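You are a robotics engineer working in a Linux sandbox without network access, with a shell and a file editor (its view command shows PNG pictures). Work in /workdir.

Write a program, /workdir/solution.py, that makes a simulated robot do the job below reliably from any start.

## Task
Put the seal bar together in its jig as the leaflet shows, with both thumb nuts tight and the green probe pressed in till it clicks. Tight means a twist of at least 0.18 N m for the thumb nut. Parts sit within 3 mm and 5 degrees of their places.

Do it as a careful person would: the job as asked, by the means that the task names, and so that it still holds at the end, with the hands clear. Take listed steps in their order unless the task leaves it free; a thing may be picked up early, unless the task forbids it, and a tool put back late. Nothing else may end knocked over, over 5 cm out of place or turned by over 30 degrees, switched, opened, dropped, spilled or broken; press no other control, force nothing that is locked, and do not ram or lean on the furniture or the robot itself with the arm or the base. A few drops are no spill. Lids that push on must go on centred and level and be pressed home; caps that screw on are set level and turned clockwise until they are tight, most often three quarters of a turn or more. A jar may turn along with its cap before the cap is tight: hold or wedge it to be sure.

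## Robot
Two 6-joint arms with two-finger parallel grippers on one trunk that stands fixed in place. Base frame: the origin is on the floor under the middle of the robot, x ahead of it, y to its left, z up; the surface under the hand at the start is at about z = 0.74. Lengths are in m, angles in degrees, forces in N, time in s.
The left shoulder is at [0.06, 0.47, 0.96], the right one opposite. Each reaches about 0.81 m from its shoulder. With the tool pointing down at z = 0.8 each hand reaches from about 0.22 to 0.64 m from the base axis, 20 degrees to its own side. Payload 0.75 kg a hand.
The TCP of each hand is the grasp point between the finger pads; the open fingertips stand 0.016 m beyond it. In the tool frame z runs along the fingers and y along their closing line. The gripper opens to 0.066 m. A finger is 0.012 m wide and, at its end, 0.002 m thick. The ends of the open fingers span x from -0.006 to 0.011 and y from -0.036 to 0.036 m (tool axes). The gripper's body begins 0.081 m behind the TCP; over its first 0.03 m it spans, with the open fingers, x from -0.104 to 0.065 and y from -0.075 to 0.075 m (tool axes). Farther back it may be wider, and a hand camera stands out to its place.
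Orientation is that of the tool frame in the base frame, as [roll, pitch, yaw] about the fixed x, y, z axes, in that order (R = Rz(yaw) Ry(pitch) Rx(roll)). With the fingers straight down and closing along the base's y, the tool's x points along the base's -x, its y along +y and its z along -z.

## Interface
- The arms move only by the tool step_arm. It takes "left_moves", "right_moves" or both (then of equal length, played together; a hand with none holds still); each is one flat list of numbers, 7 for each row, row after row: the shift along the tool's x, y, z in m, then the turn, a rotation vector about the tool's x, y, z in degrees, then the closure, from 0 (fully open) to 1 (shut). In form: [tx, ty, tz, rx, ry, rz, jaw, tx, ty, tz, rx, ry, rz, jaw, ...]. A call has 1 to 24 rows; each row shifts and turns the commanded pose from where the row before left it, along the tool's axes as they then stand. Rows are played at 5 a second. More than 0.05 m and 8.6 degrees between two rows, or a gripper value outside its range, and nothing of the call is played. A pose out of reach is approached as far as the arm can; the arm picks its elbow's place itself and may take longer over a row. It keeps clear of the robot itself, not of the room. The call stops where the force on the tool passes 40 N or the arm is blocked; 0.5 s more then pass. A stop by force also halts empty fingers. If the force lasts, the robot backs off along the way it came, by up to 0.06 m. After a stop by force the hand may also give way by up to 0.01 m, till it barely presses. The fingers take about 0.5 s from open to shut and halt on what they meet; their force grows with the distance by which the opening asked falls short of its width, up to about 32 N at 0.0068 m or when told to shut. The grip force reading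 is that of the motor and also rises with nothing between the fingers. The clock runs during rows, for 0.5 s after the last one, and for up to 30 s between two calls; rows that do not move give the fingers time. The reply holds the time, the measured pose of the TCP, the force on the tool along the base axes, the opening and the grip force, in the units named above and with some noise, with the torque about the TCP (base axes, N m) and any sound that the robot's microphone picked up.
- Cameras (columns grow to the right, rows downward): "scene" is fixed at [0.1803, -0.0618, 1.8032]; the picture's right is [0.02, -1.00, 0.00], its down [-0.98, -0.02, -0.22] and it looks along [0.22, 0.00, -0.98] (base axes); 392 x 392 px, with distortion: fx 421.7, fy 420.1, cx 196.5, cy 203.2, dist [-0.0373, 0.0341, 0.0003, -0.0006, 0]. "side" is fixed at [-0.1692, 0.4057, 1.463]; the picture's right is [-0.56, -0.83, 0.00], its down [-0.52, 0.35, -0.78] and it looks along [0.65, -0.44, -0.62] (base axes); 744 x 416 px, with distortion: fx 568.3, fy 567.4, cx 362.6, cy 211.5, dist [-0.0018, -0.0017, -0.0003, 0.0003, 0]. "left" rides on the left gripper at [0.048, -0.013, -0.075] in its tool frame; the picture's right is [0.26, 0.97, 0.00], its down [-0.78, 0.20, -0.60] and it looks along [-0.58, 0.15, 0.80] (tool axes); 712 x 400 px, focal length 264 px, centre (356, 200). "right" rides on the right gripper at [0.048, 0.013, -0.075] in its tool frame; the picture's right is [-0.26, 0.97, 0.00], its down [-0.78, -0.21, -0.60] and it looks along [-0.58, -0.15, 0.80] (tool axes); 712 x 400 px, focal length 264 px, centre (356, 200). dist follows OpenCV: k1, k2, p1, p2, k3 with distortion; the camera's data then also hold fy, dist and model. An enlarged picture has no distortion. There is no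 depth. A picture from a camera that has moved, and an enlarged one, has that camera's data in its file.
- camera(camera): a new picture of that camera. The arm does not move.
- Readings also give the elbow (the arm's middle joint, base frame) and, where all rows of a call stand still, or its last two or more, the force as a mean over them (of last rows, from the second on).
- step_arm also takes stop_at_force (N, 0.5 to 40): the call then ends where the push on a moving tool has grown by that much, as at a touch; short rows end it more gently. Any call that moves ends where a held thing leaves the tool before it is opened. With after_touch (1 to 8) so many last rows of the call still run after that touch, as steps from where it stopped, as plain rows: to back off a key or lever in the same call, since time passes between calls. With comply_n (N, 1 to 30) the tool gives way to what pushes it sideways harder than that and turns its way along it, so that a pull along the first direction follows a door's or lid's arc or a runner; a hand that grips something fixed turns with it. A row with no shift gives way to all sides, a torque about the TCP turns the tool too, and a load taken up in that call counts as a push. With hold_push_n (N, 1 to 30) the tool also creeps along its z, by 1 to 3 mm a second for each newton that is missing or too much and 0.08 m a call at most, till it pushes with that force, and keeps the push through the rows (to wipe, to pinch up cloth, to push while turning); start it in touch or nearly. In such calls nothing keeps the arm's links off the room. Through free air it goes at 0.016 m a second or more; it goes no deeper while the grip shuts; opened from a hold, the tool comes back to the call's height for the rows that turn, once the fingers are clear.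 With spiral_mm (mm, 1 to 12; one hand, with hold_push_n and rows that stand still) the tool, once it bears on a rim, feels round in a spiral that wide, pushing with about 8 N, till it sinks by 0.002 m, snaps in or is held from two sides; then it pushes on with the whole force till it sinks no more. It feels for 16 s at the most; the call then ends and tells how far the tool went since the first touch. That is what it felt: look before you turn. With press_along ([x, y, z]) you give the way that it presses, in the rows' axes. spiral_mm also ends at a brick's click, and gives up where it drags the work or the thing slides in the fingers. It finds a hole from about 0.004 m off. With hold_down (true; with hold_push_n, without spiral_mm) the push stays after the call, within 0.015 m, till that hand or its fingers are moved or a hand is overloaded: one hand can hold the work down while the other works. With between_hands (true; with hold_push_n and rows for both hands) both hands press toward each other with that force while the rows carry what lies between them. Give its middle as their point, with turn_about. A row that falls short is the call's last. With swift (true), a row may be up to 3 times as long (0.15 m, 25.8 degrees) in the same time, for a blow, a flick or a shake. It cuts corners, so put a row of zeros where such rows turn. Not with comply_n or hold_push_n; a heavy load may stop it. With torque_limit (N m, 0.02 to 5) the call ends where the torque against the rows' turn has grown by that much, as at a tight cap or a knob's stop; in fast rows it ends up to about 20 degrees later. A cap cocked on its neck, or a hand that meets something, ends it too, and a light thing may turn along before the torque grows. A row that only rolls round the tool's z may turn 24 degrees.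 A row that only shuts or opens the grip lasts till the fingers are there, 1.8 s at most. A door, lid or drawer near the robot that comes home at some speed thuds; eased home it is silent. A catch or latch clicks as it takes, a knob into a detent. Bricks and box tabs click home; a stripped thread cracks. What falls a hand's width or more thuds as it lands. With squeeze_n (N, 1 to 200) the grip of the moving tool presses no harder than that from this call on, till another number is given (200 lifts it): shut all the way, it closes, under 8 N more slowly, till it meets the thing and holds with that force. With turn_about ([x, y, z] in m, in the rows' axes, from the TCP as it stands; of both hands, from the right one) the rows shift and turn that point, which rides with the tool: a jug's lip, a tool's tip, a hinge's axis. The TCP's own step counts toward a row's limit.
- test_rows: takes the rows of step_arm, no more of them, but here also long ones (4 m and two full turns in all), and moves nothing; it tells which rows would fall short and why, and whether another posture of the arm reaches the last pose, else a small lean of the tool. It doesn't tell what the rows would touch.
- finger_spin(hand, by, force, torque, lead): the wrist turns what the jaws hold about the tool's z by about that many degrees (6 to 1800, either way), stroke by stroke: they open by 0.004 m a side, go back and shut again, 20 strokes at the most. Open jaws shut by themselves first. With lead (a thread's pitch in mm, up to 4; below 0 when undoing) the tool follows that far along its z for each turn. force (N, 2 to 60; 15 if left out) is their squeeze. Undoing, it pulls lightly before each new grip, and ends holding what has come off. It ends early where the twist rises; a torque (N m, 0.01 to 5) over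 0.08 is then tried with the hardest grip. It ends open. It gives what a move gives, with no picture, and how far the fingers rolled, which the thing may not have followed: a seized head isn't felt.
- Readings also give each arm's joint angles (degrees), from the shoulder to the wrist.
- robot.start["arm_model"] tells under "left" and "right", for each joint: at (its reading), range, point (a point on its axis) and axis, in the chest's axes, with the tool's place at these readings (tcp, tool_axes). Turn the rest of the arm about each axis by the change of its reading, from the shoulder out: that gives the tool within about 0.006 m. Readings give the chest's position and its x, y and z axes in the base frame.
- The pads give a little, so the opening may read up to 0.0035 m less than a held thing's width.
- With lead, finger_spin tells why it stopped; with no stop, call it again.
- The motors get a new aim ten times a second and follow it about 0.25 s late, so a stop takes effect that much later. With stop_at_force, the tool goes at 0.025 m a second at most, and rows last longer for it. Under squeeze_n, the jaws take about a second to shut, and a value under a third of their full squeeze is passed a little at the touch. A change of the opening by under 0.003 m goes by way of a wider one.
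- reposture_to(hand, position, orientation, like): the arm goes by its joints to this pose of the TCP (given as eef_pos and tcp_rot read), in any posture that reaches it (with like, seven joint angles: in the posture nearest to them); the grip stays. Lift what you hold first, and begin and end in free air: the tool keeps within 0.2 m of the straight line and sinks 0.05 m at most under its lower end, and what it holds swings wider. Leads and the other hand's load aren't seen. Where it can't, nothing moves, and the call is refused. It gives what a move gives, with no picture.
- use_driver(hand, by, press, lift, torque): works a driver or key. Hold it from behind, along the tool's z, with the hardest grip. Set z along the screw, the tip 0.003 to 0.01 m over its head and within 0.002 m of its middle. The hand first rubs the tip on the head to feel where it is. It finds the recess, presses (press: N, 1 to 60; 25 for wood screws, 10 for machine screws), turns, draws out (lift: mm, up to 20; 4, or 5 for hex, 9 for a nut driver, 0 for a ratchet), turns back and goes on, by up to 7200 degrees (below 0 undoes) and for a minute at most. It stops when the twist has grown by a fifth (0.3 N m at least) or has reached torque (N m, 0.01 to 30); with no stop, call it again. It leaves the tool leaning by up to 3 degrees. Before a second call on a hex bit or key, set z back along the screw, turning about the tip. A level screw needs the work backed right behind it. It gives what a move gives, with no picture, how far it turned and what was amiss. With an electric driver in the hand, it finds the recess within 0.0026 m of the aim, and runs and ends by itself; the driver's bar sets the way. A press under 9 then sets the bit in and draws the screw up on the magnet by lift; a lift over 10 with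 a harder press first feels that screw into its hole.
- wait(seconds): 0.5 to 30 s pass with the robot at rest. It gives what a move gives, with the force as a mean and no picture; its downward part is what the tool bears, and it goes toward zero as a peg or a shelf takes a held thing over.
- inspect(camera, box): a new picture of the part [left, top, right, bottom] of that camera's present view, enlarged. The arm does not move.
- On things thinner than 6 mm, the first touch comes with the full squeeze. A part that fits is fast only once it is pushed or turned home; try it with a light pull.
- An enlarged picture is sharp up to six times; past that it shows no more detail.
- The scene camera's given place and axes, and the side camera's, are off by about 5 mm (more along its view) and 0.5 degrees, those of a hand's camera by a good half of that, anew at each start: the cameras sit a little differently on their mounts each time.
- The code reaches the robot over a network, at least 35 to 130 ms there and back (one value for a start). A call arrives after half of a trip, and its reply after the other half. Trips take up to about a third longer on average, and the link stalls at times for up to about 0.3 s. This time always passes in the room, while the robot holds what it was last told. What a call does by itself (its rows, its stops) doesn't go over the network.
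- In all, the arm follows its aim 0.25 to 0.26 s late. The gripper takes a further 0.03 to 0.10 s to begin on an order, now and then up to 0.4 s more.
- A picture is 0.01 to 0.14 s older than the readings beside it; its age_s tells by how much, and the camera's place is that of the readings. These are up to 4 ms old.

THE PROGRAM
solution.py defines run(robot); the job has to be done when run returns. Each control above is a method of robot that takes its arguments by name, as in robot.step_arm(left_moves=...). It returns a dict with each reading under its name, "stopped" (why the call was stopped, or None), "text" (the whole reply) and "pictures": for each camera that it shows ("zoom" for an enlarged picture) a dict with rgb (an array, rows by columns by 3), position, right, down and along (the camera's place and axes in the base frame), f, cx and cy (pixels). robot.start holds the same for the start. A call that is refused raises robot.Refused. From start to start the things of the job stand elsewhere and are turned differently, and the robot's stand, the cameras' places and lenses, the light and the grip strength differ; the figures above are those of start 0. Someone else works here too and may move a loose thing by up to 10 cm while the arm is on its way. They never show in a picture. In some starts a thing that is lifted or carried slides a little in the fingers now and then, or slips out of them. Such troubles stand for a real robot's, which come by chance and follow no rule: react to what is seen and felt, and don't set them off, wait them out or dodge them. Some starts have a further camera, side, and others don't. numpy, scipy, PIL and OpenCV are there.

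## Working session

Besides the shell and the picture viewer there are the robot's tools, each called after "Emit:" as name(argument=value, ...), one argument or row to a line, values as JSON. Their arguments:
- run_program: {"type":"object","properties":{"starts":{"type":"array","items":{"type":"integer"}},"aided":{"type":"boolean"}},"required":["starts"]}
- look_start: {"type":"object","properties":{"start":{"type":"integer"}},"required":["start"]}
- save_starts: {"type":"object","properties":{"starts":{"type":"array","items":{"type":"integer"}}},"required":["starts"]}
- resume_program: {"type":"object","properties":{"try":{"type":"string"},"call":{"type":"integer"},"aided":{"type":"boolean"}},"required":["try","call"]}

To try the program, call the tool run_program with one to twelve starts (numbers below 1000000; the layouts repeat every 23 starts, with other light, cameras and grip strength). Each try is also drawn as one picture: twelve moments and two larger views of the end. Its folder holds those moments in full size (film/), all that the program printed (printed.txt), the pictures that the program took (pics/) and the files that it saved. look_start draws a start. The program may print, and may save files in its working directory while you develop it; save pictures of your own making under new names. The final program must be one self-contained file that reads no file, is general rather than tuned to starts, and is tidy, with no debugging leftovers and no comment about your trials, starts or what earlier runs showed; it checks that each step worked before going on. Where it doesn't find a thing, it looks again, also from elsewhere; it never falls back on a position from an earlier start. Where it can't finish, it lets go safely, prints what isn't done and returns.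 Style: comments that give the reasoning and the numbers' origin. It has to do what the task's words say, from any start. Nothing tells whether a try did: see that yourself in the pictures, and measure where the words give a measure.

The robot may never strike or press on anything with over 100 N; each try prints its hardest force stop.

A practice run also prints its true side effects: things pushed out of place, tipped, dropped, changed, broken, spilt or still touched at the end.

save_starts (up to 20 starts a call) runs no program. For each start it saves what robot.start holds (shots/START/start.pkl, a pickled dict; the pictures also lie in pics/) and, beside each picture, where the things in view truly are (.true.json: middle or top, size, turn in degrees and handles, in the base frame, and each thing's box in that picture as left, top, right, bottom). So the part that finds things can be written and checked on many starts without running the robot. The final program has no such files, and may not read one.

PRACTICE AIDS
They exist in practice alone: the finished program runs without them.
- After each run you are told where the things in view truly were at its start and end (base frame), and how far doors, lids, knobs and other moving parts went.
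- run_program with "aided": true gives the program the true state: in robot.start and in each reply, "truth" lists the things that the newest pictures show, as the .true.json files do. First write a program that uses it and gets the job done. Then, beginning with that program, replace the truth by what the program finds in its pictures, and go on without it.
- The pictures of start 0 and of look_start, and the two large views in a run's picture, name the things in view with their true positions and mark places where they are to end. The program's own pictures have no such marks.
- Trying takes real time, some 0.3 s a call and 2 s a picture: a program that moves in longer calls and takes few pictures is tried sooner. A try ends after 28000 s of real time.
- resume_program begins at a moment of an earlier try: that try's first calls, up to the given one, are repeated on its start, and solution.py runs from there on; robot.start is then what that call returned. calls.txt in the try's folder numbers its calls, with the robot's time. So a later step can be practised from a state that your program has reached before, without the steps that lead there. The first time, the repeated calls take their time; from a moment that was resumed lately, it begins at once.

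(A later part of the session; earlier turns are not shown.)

Emit:
run_program(
  starts=[46,71,72,73,98,76,35,59,43,44],
)

```text
start 46: the program ran to its end; ended at 2058 s after 1069 calls; force stops 0; side effects: none; picture: runs/032_start46/film.png
truly, at the start (base frame, m): cartridge heater middle [0.519, 0.24, 0.76], turned -90.0 degrees; cartridge heater middle [0.573, 0.24, 0.76], turned -90.0 degrees; heater clamp middle [0.365, 0.162, 0.748], turned 90.0 degrees; insulating plate middle [0.452, -0.414, 0.752], turned 1.0 degrees; thumb nut middle [0.601, -0.049, 0.749], turned 179.0 degrees; thumb nut middle [0.355, -0.15, 0.749], turned 122.0 degrees; temperature probe middle [0.502, -0.273, 0.749], turned 144.0 degrees; seal bar middle [0.525, -0.05, 0.778], turned -90.0 degrees
truly, at the end (base frame, m): cartridge heater middle [0.54, -0.052, 0.768], turned -90.0 degrees; cartridge heater middle [0.508, -0.051, 0.768], turned -90.0 degrees; heater clamp middle [0.525, -0.036, 0.776], turned 90.0 degrees; insulating plate middle [0.525, -0.036, 0.789], turned -90.0 degrees; thumb nut middle [0.524, -0.088, 0.803], turned 160.0 degrees; thumb nut middle [0.524, 0.016, 0.803], turned -116.0 degrees; temperature probe middle [0.524, -0.036, 0.794], turned 91.0 degrees
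While making room: it is no longer where it was
The seal bar is put together.

start 71: the program ran to its end; ended at 1771 s after 987 calls; force stops 0; side effects: none; picture: runs/032_start71/film.png
truly, at the start (base frame, m): cartridge heater middle [0.469, 0.39, 0.76], turned -90.0 degrees; cartridge heater middle [0.523, 0.39, 0.76], turned -90.0 degrees; heater clamp middle [0.319, 0.432, 0.748], turned 112.0 degrees; insulating plate middle [0.33, -0.113, 0.755], turned -112.0 degrees; thumb nut middle [0.457, -0.272, 0.749], turned -155.0 degrees; thumb nut middle [0.352, 0.172, 0.749], turned -125.0 degrees; temperature probe middle [0.343, 0.01, 0.749], turned 105.0 degrees; seal bar middle [0.475, 0.1, 0.778], turned -90.0 degrees; leaflet middle [0.707, 0.022, 0.873], turned -83.0 degrees
truly, at the end (base frame, m): cartridge heater middle [0.459, 0.099, 0.768], turned -90.0 degrees; cartridge heater middle [0.491, 0.098, 0.768], turned -90.0 degrees; heater clamp middle [0.475, 0.114, 0.776], turned -90.0 degrees; insulating plate middle [0.475, 0.115, 0.789], turned -90.0 degrees; thumb nut middle [0.475, 0.062, 0.803], turned 117.0 degrees; thumb nut middle [0.475, 0.166, 0.803], turned -45.0 degrees; temperature probe middle [0.475, 0.114, 0.794], turned 107.0 degrees
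The seal bar is put together.

start 72: the program ran to its end; ended at 1895 s after 1106 calls; force stops 0; side effects: none; picture: runs/032_start72/film.png
truly, at the start (base frame, m): cartridge heater middle [0.469, 0.24, 0.76], turned -90.0 degrees; cartridge heater middle [0.523, 0.24, 0.76], turned -90.0 degrees; heater clamp middle [0.296, 0.067, 0.748], turned -101.0 degrees; insulating plate middle [0.356, -0.207, 0.745], turned 172.0 degrees; thumb nut middle [0.571, -0.134, 0.749], turned 71.0 degrees; thumb nut middle [0.436, -0.355, 0.749], turned -40.0 degrees; temperature probe middle [0.528, -0.074, 0.749], turned 180.0 degrees; seal bar middle [0.475, -0.05, 0.778], turned -90.0 degrees
truly, at the end (base frame, m): cartridge heater middle [0.459, -0.051, 0.768], turned -90.0 degrees; cartridge heater middle [0.491, -0.05, 0.768], turned -90.0 degrees; heater clamp middle [0.475, -0.035, 0.776], turned -90.0 degrees; insulating plate middle [0.476, -0.035, 0.789], turned 90.0 degrees; thumb nut middle [0.475, -0.087, 0.803], turned -50.0 degrees; thumb nut middle [0.475, 0.017, 0.803], turned 155.0 degrees; temperature probe middle [0.475, -0.036, 0.794], turned 59.0 degrees
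While fitting the clamp: stopped in row 7 (right hand): the held thing left the tool; the commanded pose is now the measured one
The seal bar is put together.

start 73: the program ran to its end; ended at 1885 s after 1024 calls; force stops 0; side effects: none; picture: runs/032_start73/film.png
truly, at the start (base frame, m): cartridge heater middle [0.519, 0.24, 0.76], turned -90.0 degrees; cartridge heater middle [0.573, 0.24, 0.76], turned -90.0 degrees; heater clamp middle [0.35, 0.162, 0.748], turned -80.0 degrees; insulating plate middle [0.48, -0.418, 0.751], turned -176.0 degrees; thumb nut middle [0.722, -0.305, 0.749], turned -131.0 degrees; thumb nut middle [0.421, -0.086, 0.749], turned 31.0 degrees; temperature probe middle [0.379, -0.191, 0.749], turned 56.0 degrees; seal bar middle [0.525, -0.05, 0.778], turned -90.0 degrees
truly, at the end (base frame, m): cartridge heater middle [0.509, -0.051, 0.768], turned -90.0 degrees; cartridge heater middle [0.541, -0.052, 0.768], turned -90.0 degrees; heater clamp middle [0.525, -0.037, 0.776], turned -90.0 degrees; insulating plate middle [0.525, -0.037, 0.789], turned 90.0 degrees; thumb nut middle [0.524, -0.089, 0.803], turned -130.0 degrees; thumb nut middle [0.525, 0.015, 0.803], turned 53.0 degrees; temperature probe middle [0.524, -0.037, 0.794], turned 176.0 degrees
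While fitting the clamp: it is no longer where it was
The seal bar is put together.

start 98: the program ran to its end; ended at 534 s after 418 calls; force stops 0; side effects: none; picture: runs/032_start98/film.png
truly, at the start (base frame, m): cartridge heater middle [0.419, 0.34, 0.76], turned -90.0 degrees; cartridge heater middle [0.473, 0.34, 0.76], turned -90.0 degrees; heater clamp middle [0.26, 0.112, 0.748], turned 94.0 degrees; insulating plate middle [0.315, -0.107, 0.751], turned 74.0 degrees; thumb nut middle [0.53, 0.119, 0.749], turned 64.0 degrees; thumb nut middle [0.443, -0.162, 0.749], turned -35.0 degrees; temperature probe middle [0.395, -0.261, 0.749], turned 117.0 degrees; seal bar middle [0.425, 0.05, 0.778], turned -90.0 degrees; leaflet middle [0.706, 0.107, 0.873], turned -83.0 degrees
truly, at the end (base frame, m): cartridge heater middle [0.442, 0.048, 0.768], turned -90.0 degrees; cartridge heater middle [0.41, 0.048, 0.768], turned -90.0 degrees; heater clamp middle [0.211, 0.074, 0.748], turned 96.0 degrees; insulating plate middle [0.315, -0.107, 0.751], turned 74.0 degrees; thumb nut middle [0.53, 0.119, 0.749], turned 64.0 degrees; thumb nut middle [0.443, -0.162, 0.749], turned -35.0 degrees; temperature probe middle [0.395, -0.261, 0.749], turned 117.0 degrees
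While fitting the clamp: it is no longer where it was
While fitting the clamp: no hand can take it
While fitting the clamp: no hand can take it
While fitting the clamp: no hand can take it
While fitting the clamp: no hand can take it
While fitting the clamp: no hand can take it
While fitting the clamp: no hand can take it
While fitting the clamp: no hand can take it
Not fitted: clamp, plate, nut, nut, probe

start 76: the program ran to its end; ended at 2073 s after 1162 calls; force stops 0; side effects: none; picture: runs/032_start76/film.png
truly, at the start (base frame, m): cartridge heater middle [0.519, 0.24, 0.76], turned -90.0 degrees; cartridge heater middle [0.573, 0.24, 0.76], turned -90.0 degrees; heater clamp middle [0.378, 0.093, 0.748], turned 145.0 degrees; insulating plate middle [0.383, -0.255, 0.754], turned 22.0 degrees; thumb nut middle [0.559, -0.249, 0.749], turned -136.0 degrees; thumb nut middle [0.502, -0.321, 0.749], turned 119.0 degrees; temperature probe middle [0.611, -0.044, 0.749], turned 135.0 degrees; seal bar middle [0.525, -0.05, 0.778], turned -90.0 degrees
truly, at the end (base frame, m): cartridge heater middle [0.541, -0.052, 0.768], turned -90.0 degrees; cartridge heater middle [0.509, -0.051, 0.768], turned -90.0 degrees; heater clamp middle [0.525, -0.037, 0.776], turned 90.0 degrees; insulating plate middle [0.525, -0.036, 0.789], turned -90.0 degrees; thumb nut middle [0.525, 0.016, 0.803], turned 168.0 degrees; thumb nut middle [0.525, -0.088, 0.803], turned -131.0 degrees; temperature probe middle [0.525, -0.036, 0.794], turned -22.0 degrees
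While fitting the clamp: it is no longer where it was
The seal bar is put together.

start 35: the program ran to its end; ended at 1844 s after 1042 calls; force stops 0; side effects: none; picture: runs/032_start35/film.png
truly, at the start (base frame, m): cartridge heater middle [0.519, 0.34, 0.76], turned -90.0 degrees; cartridge heater middle [0.573, 0.34, 0.76], turned -90.0 degrees; heater clamp middle [0.397, 0.296, 0.748], turned 69.0 degrees; insulating plate middle [0.372, -0.229, 0.755], turned -114.0 degrees; thumb nut middle [0.472, -0.298, 0.749], turned -128.0 degrees; thumb nut middle [0.407, -0.072, 0.749], turned -114.0 degrees; temperature probe middle [0.402, -0.018, 0.749], turned 74.0 degrees; seal bar middle [0.525, 0.05, 0.778], turned -90.0 degrees; leaflet middle [0.732, 0.073, 0.873], turned -87.0 degrees
truly, at the end (base frame, m): cartridge heater middle [0.541, 0.05, 0.768], turned -90.0 degrees; cartridge heater middle [0.508, 0.049, 0.768], turned -90.0 degrees; heater clamp middle [0.525, 0.065, 0.776], turned 90.0 degrees; insulating plate middle [0.525, 0.065, 0.789], turned 90.0 degrees; thumb nut middle [0.524, 0.013, 0.803], turned 167.0 degrees; thumb nut middle [0.525, 0.117, 0.803], turned 169.0 degrees; temperature probe middle [0.524, 0.065, 0.794], turned 99.0 degrees
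While fitting the plate: it is no longer where it was
The seal bar is put together.

start 59: the program ran to its end; ended at 1864 s after 1021 calls; force stops 0; side effects: none; picture: runs/032_start59/film.png
truly, at the start (base frame, m): cartridge heater middle [0.519, 0.29, 0.76], turned -90.0 degrees; cartridge heater middle [0.573, 0.29, 0.76], turned -90.0 degrees; heater clamp middle [0.406, 0.095, 0.748], turned 90.0 degrees; insulating plate middle [0.32, -0.144, 0.745], turned -87.0 degrees; thumb nut middle [0.323, 0.05, 0.749], turned -147.0 degrees; thumb nut middle [0.447, -0.025, 0.749], turned 16.0 degrees; temperature probe middle [0.425, -0.093, 0.749], turned 78.0 degrees; seal bar middle [0.525, 0.0, 0.778], turned -90.0 degrees
truly, at the end (base frame, m): cartridge heater middle [0.509, 0.0, 0.768], turned -90.0 degrees; cartridge heater middle [0.541, 0.0, 0.768], turned -90.0 degrees; heater clamp middle [0.525, 0.015, 0.776], turned 89.0 degrees; insulating plate middle [0.525, 0.015, 0.789], turned 90.0 degrees; thumb nut middle [0.525, 0.067, 0.803], turned 155.0 degrees; thumb nut middle [0.525, -0.037, 0.803], turned -59.0 degrees; temperature probe middle [0.525, 0.015, 0.794], turned 88.0 degrees
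The seal bar is put together.

start 43: the program ran to its end; ended at 1741 s after 949 calls; force stops 0; side effects: none; picture: runs/032_start43/film.png
truly, at the start (base frame, m): cartridge heater middle [0.469, 0.24, 0.76], turned -90.0 degrees; cartridge heater middle [0.523, 0.24, 0.76], turned -90.0 degrees; heater clamp middle [0.311, 0.026, 0.748], turned 81.0 degrees; insulating plate middle [0.567, -0.199, 0.745], turned -93.0 degrees; thumb nut middle [0.419, -0.351, 0.749], turned -104.0 degrees; thumb nut middle [0.56, -0.014, 0.749], turned -1.0 degrees; temperature probe middle [0.315, -0.187, 0.749], turned 151.0 degrees; seal bar middle [0.475, -0.05, 0.778], turned -90.0 degrees
truly, at the end (base frame, m): cartridge heater middle [0.492, -0.051, 0.768], turned -90.0 degrees; cartridge heater middle [0.46, -0.051, 0.768], turned -90.0 degrees; heater clamp middle [0.476, -0.035, 0.776], turned 90.0 degrees; insulating plate middle [0.475, -0.035, 0.789], turned -90.0 degrees; thumb nut middle [0.476, -0.088, 0.803], turned 145.0 degrees; thumb nut middle [0.476, 0.016, 0.803], turned 70.0 degrees; temperature probe middle [0.475, -0.036, 0.794], turned 91.0 degrees
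The seal bar is put together.

start 44: the program ran to its end; ended at 1832 s after 1008 calls; force stops 0; side effects: none; picture: runs/032_start44/film.png
truly, at the start (base frame, m): cartridge heater middle [0.519, 0.24, 0.76], turned -90.0 degrees; cartridge heater middle [0.573, 0.24, 0.76], turned -90.0 degrees; heater clamp middle [0.385, 0.271, 0.748], turned 136.0 degrees; insulating plate middle [0.392, -0.257, 0.755], turned -167.0 degrees; thumb nut middle [0.6, -0.15, 0.749], turned -136.0 degrees; thumb nut middle [0.543, -0.269, 0.749], turned 178.0 degrees; temperature probe middle [0.554, -0.429, 0.749], turned 12.0 degrees; seal bar middle [0.525, -0.05, 0.778], turned -90.0 degrees; small rusk box middle [0.392, -1.056, 0.817], turned -93.0 degrees; small rusk box middle [0.556, -1.058, 0.817], turned -87.0 degrees
truly, at the end (base frame, m): cartridge heater middle [0.541, -0.051, 0.768], turned -90.0 degrees; cartridge heater middle [0.509, -0.05, 0.768], turned -90.0 degrees; heater clamp middle [0.525, -0.036, 0.776], turned -90.0 degrees; insulating plate middle [0.525, -0.036, 0.789], turned 90.0 degrees; thumb nut middle [0.525, -0.088, 0.803], turned 119.0 degrees; thumb nut middle [0.526, 0.016, 0.803], turned -131.0 degrees; temperature probe middle [0.525, -0.036, 0.794], turned 178.0 degrees
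The seal bar is put together.
```

```bash
cd /workdir && wc -l src/*.py && cat src/g_plan.py
```

```text
   132 src/a_geo.py
   336 src/b_vision.py
   148 src/c_shapes.py
   319 src/d_arm.py
    76 src/dbg.py
   106 src/e_bench.py
   126 src/f_eyes.py
   228 src/g_plan.py
   697 src/h_job.py
    66 src/k0.py
     5 src/r0.py
    12 src/r1.py
     1 src/state.py
    38 src/x0.py
    18 src/x1.py
    15 src/x2.py
    28 src/x3.py
    35 src/x4.py
    12 src/x5.py
    12 src/x6.py
    46 src/x7.py
    38 src/x8.py
  2494 total


# ---------------------------------------------------------------- how to hold things

class Kind:
    """A kind of part, with its sizes in mm.  It is pinched across its x; its seats are places
    in the bar's frame, each with a turn about x."""

    def __init__(self, name, shape, width, rest, yaws, seats, above, turns, grips, shallower, fall=0, proud=0):
        grips, costs = grips
        self.name, self.shape, self.width = name, shape, width * MM
        self.yaws = yaws                        # the ways it may point on the bench
        self.rest = frame(rest * MM * EZ)       # as it lies on the bench
        self.seats = [frame(np.array(seat[:3]) * MM, rot(EX, seat[3])) for seat in seats]
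        self.above = above * MM                 # over its seat by this much, it touches nothing
        self.turns = frame(R=np.array(turns))   # those that leave it looking the same
        self.shallower = shallower * MM         # how much higher it may be pinched
        self.fall = fall * MM                   # from how high it may be let go
        self.proud = proud * MM                 # how high it stands till it is turned or pressed home
        self.skin = skin(shape.solids, 6)
        self.middle = (self.skin.min(0) + self.skin.max(0)) / 2
        body = np.array([apply(grip, BODY) for grip in grips])
        apart = np.min([solid.distance(body).min(1) for solid in shape.solids], axis=0) > 4 * MM
        self.grips, self.costs = np.array(grips)[apart], np.array(costs)[apart]


def pinches(places, height, lowest, leans, rolls, off_centre):
    """Poses of the tool in a part's frame, and their costs.  The tool leans about the closing
    line and aims at (0, place, height); the lower corner of a fingertip gets down to lowest."""
    grips, costs = [], []
    for place, lean, roll in product(places, leans, rolls):
        R = rot(EX, lean) @ leaning(90, 0, roll)
        beyond = (height - lowest - 5 * abs(np.sin(rad(lean)))) / np.cos(rad(lean))
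        grips.append(frame((np.array([0, place, height]) + R[:, 2] * (beyond - 16)) * MM, R))
        costs.append(off_centre * abs(place) + (lean / 25) ** 2)
    return grips, costs


def either_way_up(height, above, below):
    """Pinches from above, and those from below for a part so many mm high that has turned over."""
    return above[0] + [turned_over(height) @ grip for grip in below[0]], above[1] + below[1]


BODY = skin(GRIPPER, 12)
LEANS, HALF_TURN = range(-56, 57, 4), [np.eye(3), rot(EZ, 180)]
# The fingers cannot follow a heater into its groove, so it rolls the last millimetres by itself.
# Its seat is midway between the ends of groove and pocket.
HEATER = Kind("heater", make_heater(), width=12.5, rest=7.3, yaws=range(0, 360, 3),
              seats=[(x, -14.5, BAR_TOP, 0) for x in (GROOVE_X, -GROOVE_X)], above=12,
              turns=[rot(EY, a) for a in range(0, 360, 6)],
              grips=pinches(range(-30, 46, 10), 0, -4, LEANS, (0, 180), 0.15), shallower=1.5, fall=9)
CLAMP = Kind("clamp", make_slab(16, LIGHT), width=54, rest=0, yaws=range(0, 180, 3),
             seats=[(0, 0, BAR_TOP, 0)], above=STUD_TOP - BAR_TOP, turns=HALF_TURN,
             grips=either_way_up(16, *[pinches(range(-48, 49, 6), 10, 2, LEANS, (0,), 0.4)] * 2), shallower=7, fall=10)
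PLATE = Kind("plate", make_slab(10, BROWN), width=54, rest=0, yaws=range(0, 180, 3),
             seats=[(0, 0, CLAMP_TOP, 0)], above=STUD_TOP - CLAMP_TOP, turns=HALF_TURN,
             grips=pinches(range(-48, 49, 6), 7, 1.5, LEANS, (0,), 0.2), shallower=2.5, fall=4)
# A nut slides down its stud till the thread takes, 6 mm above the plate.
NUT = Kind("nut", make_nut(), width=27.3, rest=0, yaws=[0],
           seats=[(0, y, PLATE_TOP, 0) for y in (STUD_Y, -STUD_Y)], above=STUD_TOP - PLATE_TOP,
           turns=[rot(EZ, a) for a in range(0, 360, 10)],
           grips=either_way_up(19, pinches((0,), 13, 4, LEANS, (0,), 0), pinches((0,), 6, 1, LEANS, (0,), 0)),
           shallower=5, proud=6)
# The probe lies down but goes in upright, so the tool leans toward its tip both times.
# Friction holds it for the last 14 mm.
PROBE = Kind("probe", make_probe(), width=18, rest=9, yaws=range(0, 360, 6),
             seats=[(0, 0, PLATE_TOP + 19, 90)], above=33, turns=[rot(EY, a) for a in range(0, 360, 10)],
             grips=pinches((2,), 0, -6.5, LEANS, (0, 180), 0), shallower=5.7, proud=14)


def locate_part(kind, pose, shots, sigma, solids):
    """Like locate.  A slab taken to lie one hole farther on still shows two thirds of its
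    edges, so a middling fit is tried against its neighbours."""
    fits = [locate(kind.shape, pose, shots, sigma, solids=solids)]
    if kind in (CLAMP, PLATE) and fits[0].share < 0.75:
        for y in -STUD_Y, STUD_Y:
            fits.append(locate(kind.shape, fits[0].pose @ frame(y * MM * EY), shots, sigma, solids=solids))
    return best(fits)


def come_to_rest(kind, middle, R, up, ground):
    """A part turned by R whose middle is on a line of sight, lowered along it till it touches
    and tipped so that it gets lowest."""
    pitches = [0] if kind is NUT else range(-32, 33, 4)
    rolls = range(-56, 57, 8) if kind in (CLAMP, PLATE) else [0]
    turned = np.array([R @ rot(EX, pitch) @ rot(EY, roll) for pitch, roll in product(pitches, rolls)])
    heights = np.full(len(turned), TABLE + 0.13)
    for _ in range(30):
        poses = frame(middle + np.outer(heights - middle[2], up) - turned @ kind.middle, turned)
        heights -= np.clip(ground.clearance(poses, kind.skin[::1 + len(kind.skin) // 500], -2), 0, 6 * MM)
    return poses[heights.argmin()]


def ways_to_lie(kind, pose, up, ground):
    """The poses in which a fallen part may be if it shows at this one.  A nut may also stand
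    on its head or its rim, or lean on rim and boss; a rod's two ends are easily confused."""
    if kind is NUT:
        turns = [np.eye(3), rot(EX, 180)]
        turns += [rot(EZ, yaw) @ rot(EX, tilt) for tilt in (45, 90) for yaw in range(0, 360, 40)]
    else:
        turns = [turn @ pose[:3, :3] for turn in HALF_TURN[:1 if kind in (CLAMP, PLATE) else 2]]
    return [come_to_rest(kind, apply(pose, kind.middle), R, up, ground) for R in turns]


def hand_room(poses, opening, ground):
    """For poses of the hand: by how much it must be raised to clear the ground, and a mark
    for the room that it then has."""
    points = skin(fingers(opening), 5)
    lacking = 0.9 * MM - ground.clearance(poses, points, 1), 3 * MM - ground.clearance(poses, BODY, 5)
    raised = np.maximum(0, np.maximum(*lacking))
    poses = shifted(poses, np.outer(raised, EZ))
    fingers_free = ground.clearance(poses, points, 5) > 0
    return raised, 4 * fingers_free + np.clip(ground.clearance(poses, BODY, 12) / MM, -10, 16) / 3


def rate(arm, kind, grips, pose, ground, opening, give, heights=(0, 0.03), grace=0):
    """For each grip of a part at this pose: the mark of the best way to hold it so, and the
    tool's pose then.  The tool may stay higher by give, and must reach the two heights above it.
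    A grip never comes out quite as planned, so one already made gets some mm and degrees of grace."""
    tools = pose @ kind.turns @ grips[:, None]
    marks = np.full(tools.shape[:2], -np.inf)
    fit = (tools[..., 2, 2] < -0.2) & (abs(tools[..., 2, 1]) < 0.72)
    if fit.any():
        room = np.minimum(*(arm.room(arm.joints_for(shifted(tools[fit], up * EZ))) for up in heights)) + grace
        fit[fit], room = room > 0, room[room > 0]
    if fit.any():
        raised, mark = hand_room(tools[fit], opening, ground)
        # One finger lower than the other, or the hand held higher, makes the grip less sure.
        mark += 2.5 * np.sqrt(np.minimum(room, 14)) - 12 * abs(tools[fit][:, 2, 1]) - raised / MM
        marks[fit] = np.where(raised <= give + grace * MM, mark, -np.inf)
        tools[fit] = shifted(tools[fit], np.outer(raised, EZ))
    return marks.max(1), tools[np.arange(len(tools)), marks.argmax(1)]


def rate_place(arm, kind, grips, target, ground, grace=0):
    return rate(arm, kind, grips, target, ground, kind.width + 5 * MM, max(kind.fall, kind.proud),
                (kind.fall, kind.above + 5 * MM), grace)


class Move:
    """One arm taking a part from the tool pose pick, with the fingers so far open, to a target."""

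    def __init__(self, mark, arm, pick, opening, target):
        self.mark, self.arm, self.pick, self.opening, self.target = mark, arm, pick, opening, target


def plan_move(arms, kind, pose, target, ground, whim=0):
    """The best move of a part to the target in one grip, or None.  The marks are shaken
    by whim, so that a grip that has failed is not chosen over and over."""
    moves, rng = [], np.random.default_rng(whim)
    for arm in arms:
        there = rate_place(arm, kind, kind.grips, target, ground)[0] - kind.costs
        good = np.argsort(-there)[:min(120, np.isfinite(there).sum())]
        for spare, cost in ((12, 0), (6, 5)) if len(good) else ():
            opening = min(WIDEST, kind.width + spare * MM)
            here, picks = rate(arm, kind, kind.grips[good], pose, ground, opening, kind.shallower)
            marks = here + there[good] - cost + whim * rng.uniform(-1, 1, len(good))
            if np.isfinite(marks.max()):
                moves.append(Move(marks.max(), arm, picks[marks.argmax()], opening, target))
    return max(moves, key=lambda move: move.mark, default=None)


def can_take(arms, kind, pose, ground):
    opening = min(WIDEST, kind.width + 6 * MM)
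    return any(np.isfinite(rate(arm, kind, kind.grips, pose, ground, opening, kind.shallower)[0].max()) for arm in arms)


def spots(kind, pose, free, ground, seat):
    """Poses on free parts of the bench; first the roomy ones in front of the bar, where both arms
    reach.  One grip turns a part by a quarter at the most, so one that is upside down is stood on edge."""
    room = cv2.distanceTransform((free & (ground.heights < TABLE + MM)).astype(np.uint8), cv2.DIST_L2, 5) * MM
    rest, yaws = kind.rest, [yaw for yaw in kind.yaws if yaw % 30 == 0]
    if kind in (CLAMP, NUT) and pose[2, 2] < -0.5:
        rest, yaws = frame(kind.skin[:, 1].max() * EZ, rot(EX, 90)), range(0, 360, 30)
    found = []
    for (x, y), yaw in product(GRID[::30, ::30][room[::30, ::30] > 0.02], yaws):
        T = frame((x, y, TABLE), rot(EZ, yaw)) @ rest
        margin = room[cells(apply(T, kind.skin))].min()
        if margin > 8 * MM:
            away = np.hypot(x - min(0.4, seat[0, 3] - 0.12), y - 0.5 * seat[1, 3])
            found.append((away + 10 * max(0, 22 * MM - margin), T))
    return [T for _, T in sorted(found, key=lambda spot: spot[0])]


def plan_detour(arms, kind, pose, seat, ground, free, whim, least):
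    """A move to a place on the bench from which some arm can bring the part to its seat, by
    a move whose mark is above the least."""
    found = []
    for spot in spots(kind, pose, free, ground, seat)[:250] if can_take(arms, kind, pose, ground) else ():
        first = plan_move(arms, kind, pose, spot, ground, whim)
        second = first and plan_move(arms, kind, spot, seat, ground)
        if second and second.mark > least:
            found.append((first.mark + second.mark, first))
            if len(found) == 6:
                break
    return max(found, key=lambda f: f[0])[1] if found else None


def plan_stroke(arms, seat, ground):
    """The arm and the tool's poses for the longest clockwise stroke round a nut on this seat.
    Few studs can be reached from straight above, so the leaning hand swings round the stud."""
    turns, strokes = frame(seat[:3, 3], spin(EZ, rad(np.arange(360, -360, -4)))), []
    for arm, grip, cost in ((arm, *pair) for arm in arms for pair in zip(*pinches((0,), 15, 6, LEANS, (0,), 0))):
        tools = turns @ grip
        fit = np.minimum(*(arm.room(arm.joints_for(shifted(tools, up * EZ))) for up in (0, 0.02))) > 2
        fit[fit] = ground.clearance(tools[fit], BODY, 12) > 8 * MM
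        ends = np.flatnonzero(np.diff(np.r_[0, fit, 0])).reshape(-1, 2)
        # Between a fifteenth of a turn and half a turn, in steps of 4 degrees.
        strokes += [(min(b - a, 46) - cost, arm, tools[a:b][:46]) for a, b in ends if b - a > 6]
    if not strokes:
        raise Trouble("no hand can turn it")
    return max(strokes, key=lambda stroke: stroke[0])[1:]


def plan_press(arms, point, ground):
    """The arm and the most upright pose that put the lower corner of the shut fingertips on a point."""
    leaned = [rot(EX, lean) @ leaning(90, 0) for lean in LEANS]
    leaned = np.array([frame(R=R) @ frame(np.array([np.clip(40 * R[2, 0], -4, 4), 0, -16]) * MM) for R in leaned])
    tools = (frame(point, spin(EZ, rad(np.arange(0, 360, 10)))) @ leaned[:, None]).reshape(-1, 4, 4)
    marks = np.clip(ground.clearance(tools, BODY, 12) / MM, 0, 40) / 8 - 40 * tools[:, 2, 2]
    presses = []
    for arm in arms:
        # To press hard, the soft arm must aim some 40 mm below what it touches.
        room = np.minimum(*(arm.room(arm.joints_for(shifted(tools, up * EZ))) for up in (-0.04, 0.03)))
        presses += [(mark, arm, tool) for mark, tool in zip((marks + np.minimum(room, 10))[room > 0], tools[room > 0])]
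    if not presses:
        raise Trouble("no hand can press it")
    return max(presses, key=lambda press: press[0])[1:]
```

View /workdir/runs/032_start98/film.png

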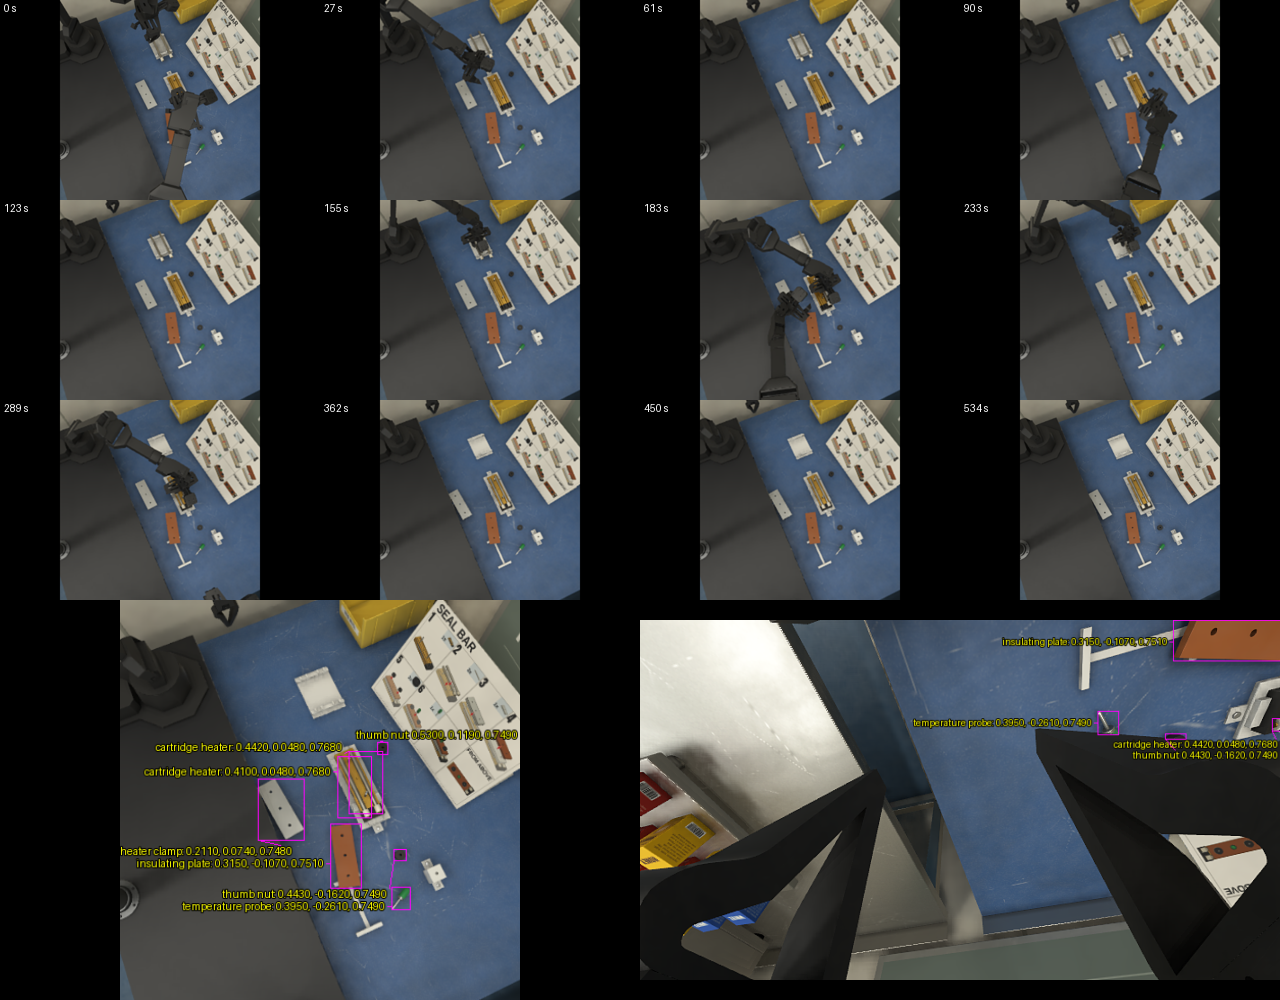

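```bash
cd /workdir && cat src/e_bench.py && cat src/f_eyes.py
```

```text
# ---------------------------------------------------------------- the bench

# The plan of the bench, in cells of 1 mm: rows along x, columns along y.
CORNER = np.array([0.1, -0.7])
GRID = np.dstack(np.mgrid[:820, :1400]) * MM + CORNER


def cells(points):
    """Row and column of the plan under each point."""
    index = np.clip(np.rint((points[..., :2] - CORNER) / MM), 0, np.array(GRID.shape[:2]) - 1)
    return tuple(np.moveaxis(index.astype(int), -1, 0))


def disc(radius):
    return cv2.getStructuringElement(cv2.MORPH_ELLIPSE, (2 * radius + 1, 2 * radius + 1))


def wider_than(mask, radius):
    """The parts of a mask into which a disc of that radius fits."""
    core = cv2.distanceTransform(mask.astype(np.uint8), cv2.DIST_L2, 5) > radius
    return cv2.distanceTransform((~core).astype(np.uint8), cv2.DIST_L2, 5) <= radius + 1


def plan_view(shots, height):
    """The colours that the pictures show, laid on a level plane so high above the bench."""
    points = np.dstack([GRID[::2, ::2], np.full(GRID[::2, ::2].shape[:2], TABLE + height)])
    plan = np.full(points.shape[:2], UNSEEN, np.uint8)
    for shot in shots:
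        plan = np.where(plan == UNSEEN, shot.plan(points), plan)
    return plan.repeat(2, 0).repeat(2, 1)


def candidates(shape, rest, shots, yaws, count=4):
    """The poses on the bench, the likeliest first, at which the shape's patches lie on their
    colours.  rest is its pose over the point of the bench top that it stands on."""
    points, colour = apply(rest, shape.patches[:, :3]), shape.patches[:, 3].astype(int)
    own = np.flatnonzero(colour != BLUE)
    plan = plan_view(shots, points[own, 2].mean())
    suits = np.stack([cv2.blur(SUITS[c][plan], (3, 3)) for c in range(len(SUITS))])
    # Only where its innermost patch fits, on things much smaller than the leaflet.
    key = own[norm(points[own, :2], axis=1).argmin()]
    likely = (suits[colour[key]] > 0.7) & ~wider_than(plan != BLUE, 75)
    where = GRID[::3, ::3][likely[::3, ::3]]
    if len(where) == 0:
        return []
    scores = np.array([suits[(colour, *cells(where[:, None] + ((points - points[key]) @ rot(EZ, yaw).T)[:, :2]))]
                       .mean(1) for yaw in yaws])
    found = []
    while len(found) < count and scores.max() > 0.62:
        turn, k = np.unravel_index(scores.argmax(), scores.shape)
        R = rot(EZ, yaws[turn])
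        found.append(frame(np.r_[where[k] - (R @ points[key])[:2], TABLE], R) @ rest)
        scores[:, norm(where - where[k], axis=1) < 20 * MM] = 0
    return found


class Relief:
    """How high things stand on the bench, for keeping the hand and its load clear of them."""

    def __init__(self, heights):
        self.heights, self.grown = heights, {}

    def plus(self, solids):
        heights = self.heights.copy()
        for solid in solids:
            (top, left), (bottom, right) = np.transpose(cells(np.array([solid.corners.min(0), solid.corners.max(0)])))
            area = np.s_[top:bottom + 1, left:right + 1]
            roofs = solid.planes[solid.planes[:, 2] > 0.02]
            z = (-(GRID[area] @ roofs[:, :2].T + roofs[:, 3]) / roofs[:, 2]).min(-1)
            inside = solid.distance(np.dstack([GRID[area], z])) < 0.5 * MM
            heights[area] = np.where(inside, np.maximum(z, heights[area]), heights[area])
        return Relief(heights)

    def clearance(self, poses, points, radius):
        """For each pose, how high its lowest point is over whatever lies within radius mm of it.
        A negative radius lets it slip past rims."""
        if radius not in self.grown:
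            self.grown[radius] = (cv2.dilate if radius > 0 else cv2.erode)(self.heights, disc(abs(radius)))
        lowest = []
        for batch in np.array_split(poses.reshape(-1, 4, 4), 1 + poses.size // 1600):
            placed = points @ batch[:, :3, :3].swapaxes(1, 2) + batch[:, None, :3, 3]
            lowest.append((placed[..., 2] - self.grown[radius][cells(placed)]).min(1))
        return np.concatenate(lowest).reshape(poses.shape[:-2])


def relief(shots, bar, known):
    """The relief of all but the known solids, and the free part of the bench.  What is not
    blue stands on the bench, and its width tells its height: the plate's thin rest is 10 mm
    high, the leaflet and the bin behind the bar are walls, and anything between gets 48 mm."""
    plan, eye = plan_view(shots, 0), shots[0].pose[:3, 3]
    explained = np.zeros_like(plan)
    for solid in known:
        rays = solid.corners - eye
        shadow = np.vstack([eye + rays * (TABLE - eye[2]) / rays[:, 2:], solid.corners])
        cv2.fillConvexPoly(explained, cv2.convexHull(np.transpose(cells(shadow)[::-1]).astype(np.int32)), 1)
    other = np.isin(plan, (BRASS, BROWN, GREEN, LIGHT)) & (GRID[..., 0] > 0.21) & (cv2.dilate(explained, disc(4)) == 0)
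    heights = np.full(plan.shape, TABLE, np.float32)
    heights[wider_than(other, 3.2)] = TABLE + 11 * MM
    heights[wider_than(other, 11.5)] = TABLE + 48 * MM
    heights[wider_than(other & (GRID[..., 0] > bar[0, 3]), 35)] = TABLE + 0.27
    # The floor is blue too, so only what lies near the bar counts as free bench.
    near = (abs(GRID - bar[:2, 3]) < (0.21, 0.42)).all(-1)
    free = near & ~wider_than((plan != BLUE) & (cv2.dilate(explained, disc(4)) == 0), 3.2)
    return Relief(heights).plus([DECK]), free


# ---------------------------------------------------------------- the cameras

class Eyes:
    """The scene camera and the hands' cameras, all tied to the bar."""

    def __init__(self, robot, arms):
        self.robot, self.arms, self.start = robot, arms, robot.start["pictures"]
        self.scene_pose = camera_pose(self.start["scene"])
        self.tint, self.rng = {}, np.random.default_rng(0)

    def pose(self, camera):
        arm = self.arms.get(camera)
        return arm.pose @ arm.mount if arm else self.scene_pose

    def shot(self, camera, box=None):
        """A new picture of the whole view or of a part; enlarging takes out the distortion."""
        rows, columns = self.start[camera]["rgb"].shape[:2]
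        box = [0, 0, columns, rows] if box is None else [float(b) for b in box]
        picture = self.robot.inspect(camera=camera, box=box)["pictures"]["zoom"]
        if camera not in self.tint:
            self.tint[camera] = bench_tint(picture["rgb"])
        if camera in self.arms:
            self.arms[camera].track(picture)
        screens = [s for arm in self.arms.values() for s in arm.solids(whole=arm.name != camera)]
        return Shot(picture, self.pose(camera), self.tint[camera], screens)

    def close_up(self, camera, points, margin=10 * MM):
        """A picture enlarged, up to six times, to the points and a margin round them."""
        view = self.start[camera]
        size = np.array(view["rgb"].shape[1::-1])
        local = apply(inv(self.pose(camera)), points)
        local = local[local[:, 2] > 0.02]
        if len(local) == 0:
            return self.shot(camera)
        uv = view["f"] * local[:, :2] / local[:, 2:] + [view["cx"], view["cy"]]
        border = view["f"] * margin / local[:, 2].mean()
        low, high = np.clip(uv.min(0) - border, 0, size), np.clip(uv.max(0) + border, 0, size)
        half = size * max(1 / 6, ((high - low) / size).max()) / 2
        middle = np.clip((low + high) / 2, half, size - half)
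        return self.shot(camera, np.r_[middle - half, middle + half])

    def overview(self):
        """The scene camera's view in four quarters."""
        size = np.array(self.start["scene"]["rgb"].shape[1::-1])
        return [self.shot("scene", np.r_[corner, corner + 0.52 * size])
                for corner in 0.48 * size * np.array([[0, 0], [0, 1], [1, 0], [1, 1]])]

    def find_bar(self):
        """The bar's pose; the scene camera's is corrected to agree with it."""
        for guess in candidates(BAR, frame(), self.overview(), range(0, 360, 4), 2):
            shot = self.close_up("scene", apply(guess, BAR.patches[:, :3]))
            bar = locate(BAR, guess, [shot], spread((5, 5, 0.01), (0.01, 0.01, 3))).pose
            fit = locate(BAR, bar, [shot], spread(5, 0.5), self.scene_pose[:3, 3])
            if fit.share > 0.45:
                self.scene_pose = bar @ inv(fit.pose) @ self.scene_pose
                return bar
        raise Trouble("the seal bar is not in view")

    def right_way_up(self, pose):
        """The pose of the lying clamp, turned over if its grooves say so.  They make the lightness
        across its face waver by a fifth; over its smooth back it wavers by a fiftieth at the most."""
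        over = turned_over(CLAMP_TOP - BAR_TOP)
        pose, across = pose if pose[2, 2] > 0 else pose @ over, span(-24, 24, 25)
        face = apply(pose, np.dstack(np.broadcast_arrays(across, span(-70, 70, 29)[:, None], CLAMP_TOP - BAR_TOP)) * MM)
        shot = self.close_up("scene", face.reshape(-1, 3))
        light = cv2.remap(shot.rgb.mean(2), shot.pixels(face)[0].astype(np.float32), None, cv2.INTER_LINEAR)
        profile = np.log(np.median(light, 0) + 1)
        return pose @ over if (profile - np.polyval(np.polyfit(across, profile, 2), across)).std() > 0.07 else pose

    def find_fingertips(self, arm):
        """Measure how the hand's camera sits against the fingers.  The known opening gives the scale."""
        arm.grip(0.04, 4)
        tips = fingertips(arm.gap)
        shot = self.close_up(arm.name, apply(arm.pose, tips.edges[:, :3]), 6 * MM)
        shot.pose, shot.screens = arm.mount, []
        fit = max((match_edges(tips, frame((x * MM, y * MM, 0)), frame(), [shot], spread(3, 0.1), np.zeros(3), [],
                               (3, 2, 1.5, 1, 0.7, 0.5, 0.3)) for x in (-4, 0, 4) for y in (-4, 0, 4)),
                  key=lambda fit: fit.found)
        if fit.share > 0.8:
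            arm.mount = inv(fit.pose) @ arm.mount
        arm.grip(WIDEST)
        return fit.share > 0.8

    def sight(self, arm, stack, bar, load=(), detail=None, guide=None):
        """Let the hand's camera tell from the bar where the hand truly is.  Returns its pictures,
        tied to the bar and last to the guide, a piece of it: one of the whole and one of the
        detail; none if it can't make the bar out."""
        shots = [self.close_up(arm.name, apply(bar, BAR.patches[:, :3]), 4 * arm.pose_doubt()[:3].max() + 5 * MM)]
        shots += [] if detail is None else [self.close_up(arm.name, detail, 20 * MM)]
        hand = arm.pose
        fit = locate(stack, bar, shots, 1.3 * arm.pose_doubt(), hand[:3, 3], load)
        if fit.share < 0.45 or fit.found < 80:
            return []
        for shot in shots:
            shot.pose = bar @ inv(fit.pose) @ shot.pose
        arm.learn(bar @ inv(fit.pose) @ hand, fit.cov)
        if guide:
            fit = match_edges(guide, bar, bar, shots[-1:], spread(0.6, 0.01), bar[:3, 3],
                              stack.solids_at(bar) + load, (1.5, 1, 0.7, 0.5))
            shots[-1].pose = bar @ inv(fit.pose) @ shots[-1].pose
        return shots

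    def lookout(self, arm, shape, pose, stack, bar, ground):
        """The pose from which a hand's camera sees the bar well and adds most to what the scene
        camera sees of a part over it, keeping well clear of the other arm."""
        other = [s for a in self.arms.values() if a is not arm for s in a.solids()]
        solids, load, prior = stack.solids_at(bar), shape.solids_at(pose), np.diag(spread(1.5, 1.5) ** -2)
        known = prior + 0.3 * View(self.start["scene"], self.scene_pose, other).information(shape, pose, solids)
        to_bar = apply(bar, [0, 0, 0.02]) - pose[:3, 3]
        point = pose[:3, 3] + 0.4 * to_bar * (norm(to_bar) < 0.15)
        azimuth = heading(point - shoulder(arm.side))
        poses = np.array([arm.looking_at(point, azimuth + aside, tilt, roll, distance) for aside, tilt, roll, distance
                          in product(range(-75, 76, 15), (15, 30, 45), (-40, 0, 40), (0.25, 0.3, 0.35))])
        poses = poses[arm.room(arm.joints_for(poses)) > 5]
        poses = poses[ground.clearance(poses, skin(fingers(WIDEST) + GRIPPER, 15), 25) > 30 * MM]
        if len(poses) == 0:
            raise Trouble("there is no room to look from")
        lever = np.r_[1, 1, 1, [np.ptp(shape.edges[:, :3], axis=0).max() / 3] * 3]

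        def doubt(T):
            view = View(self.start[arm.name], T @ arm.mount, other + [s.at(T) for s in fingers(WIDEST)])
            cov = inv(known + view.information(shape, pose, solids)) + inv(prior + view.information(stack, bar, load))
            return np.diag(cov) @ lever ** 2 * (0.2 + norm(view.pose[:3, 3] - point))
        return min(self.rng.permutation(poses)[:90], key=doubt)
```

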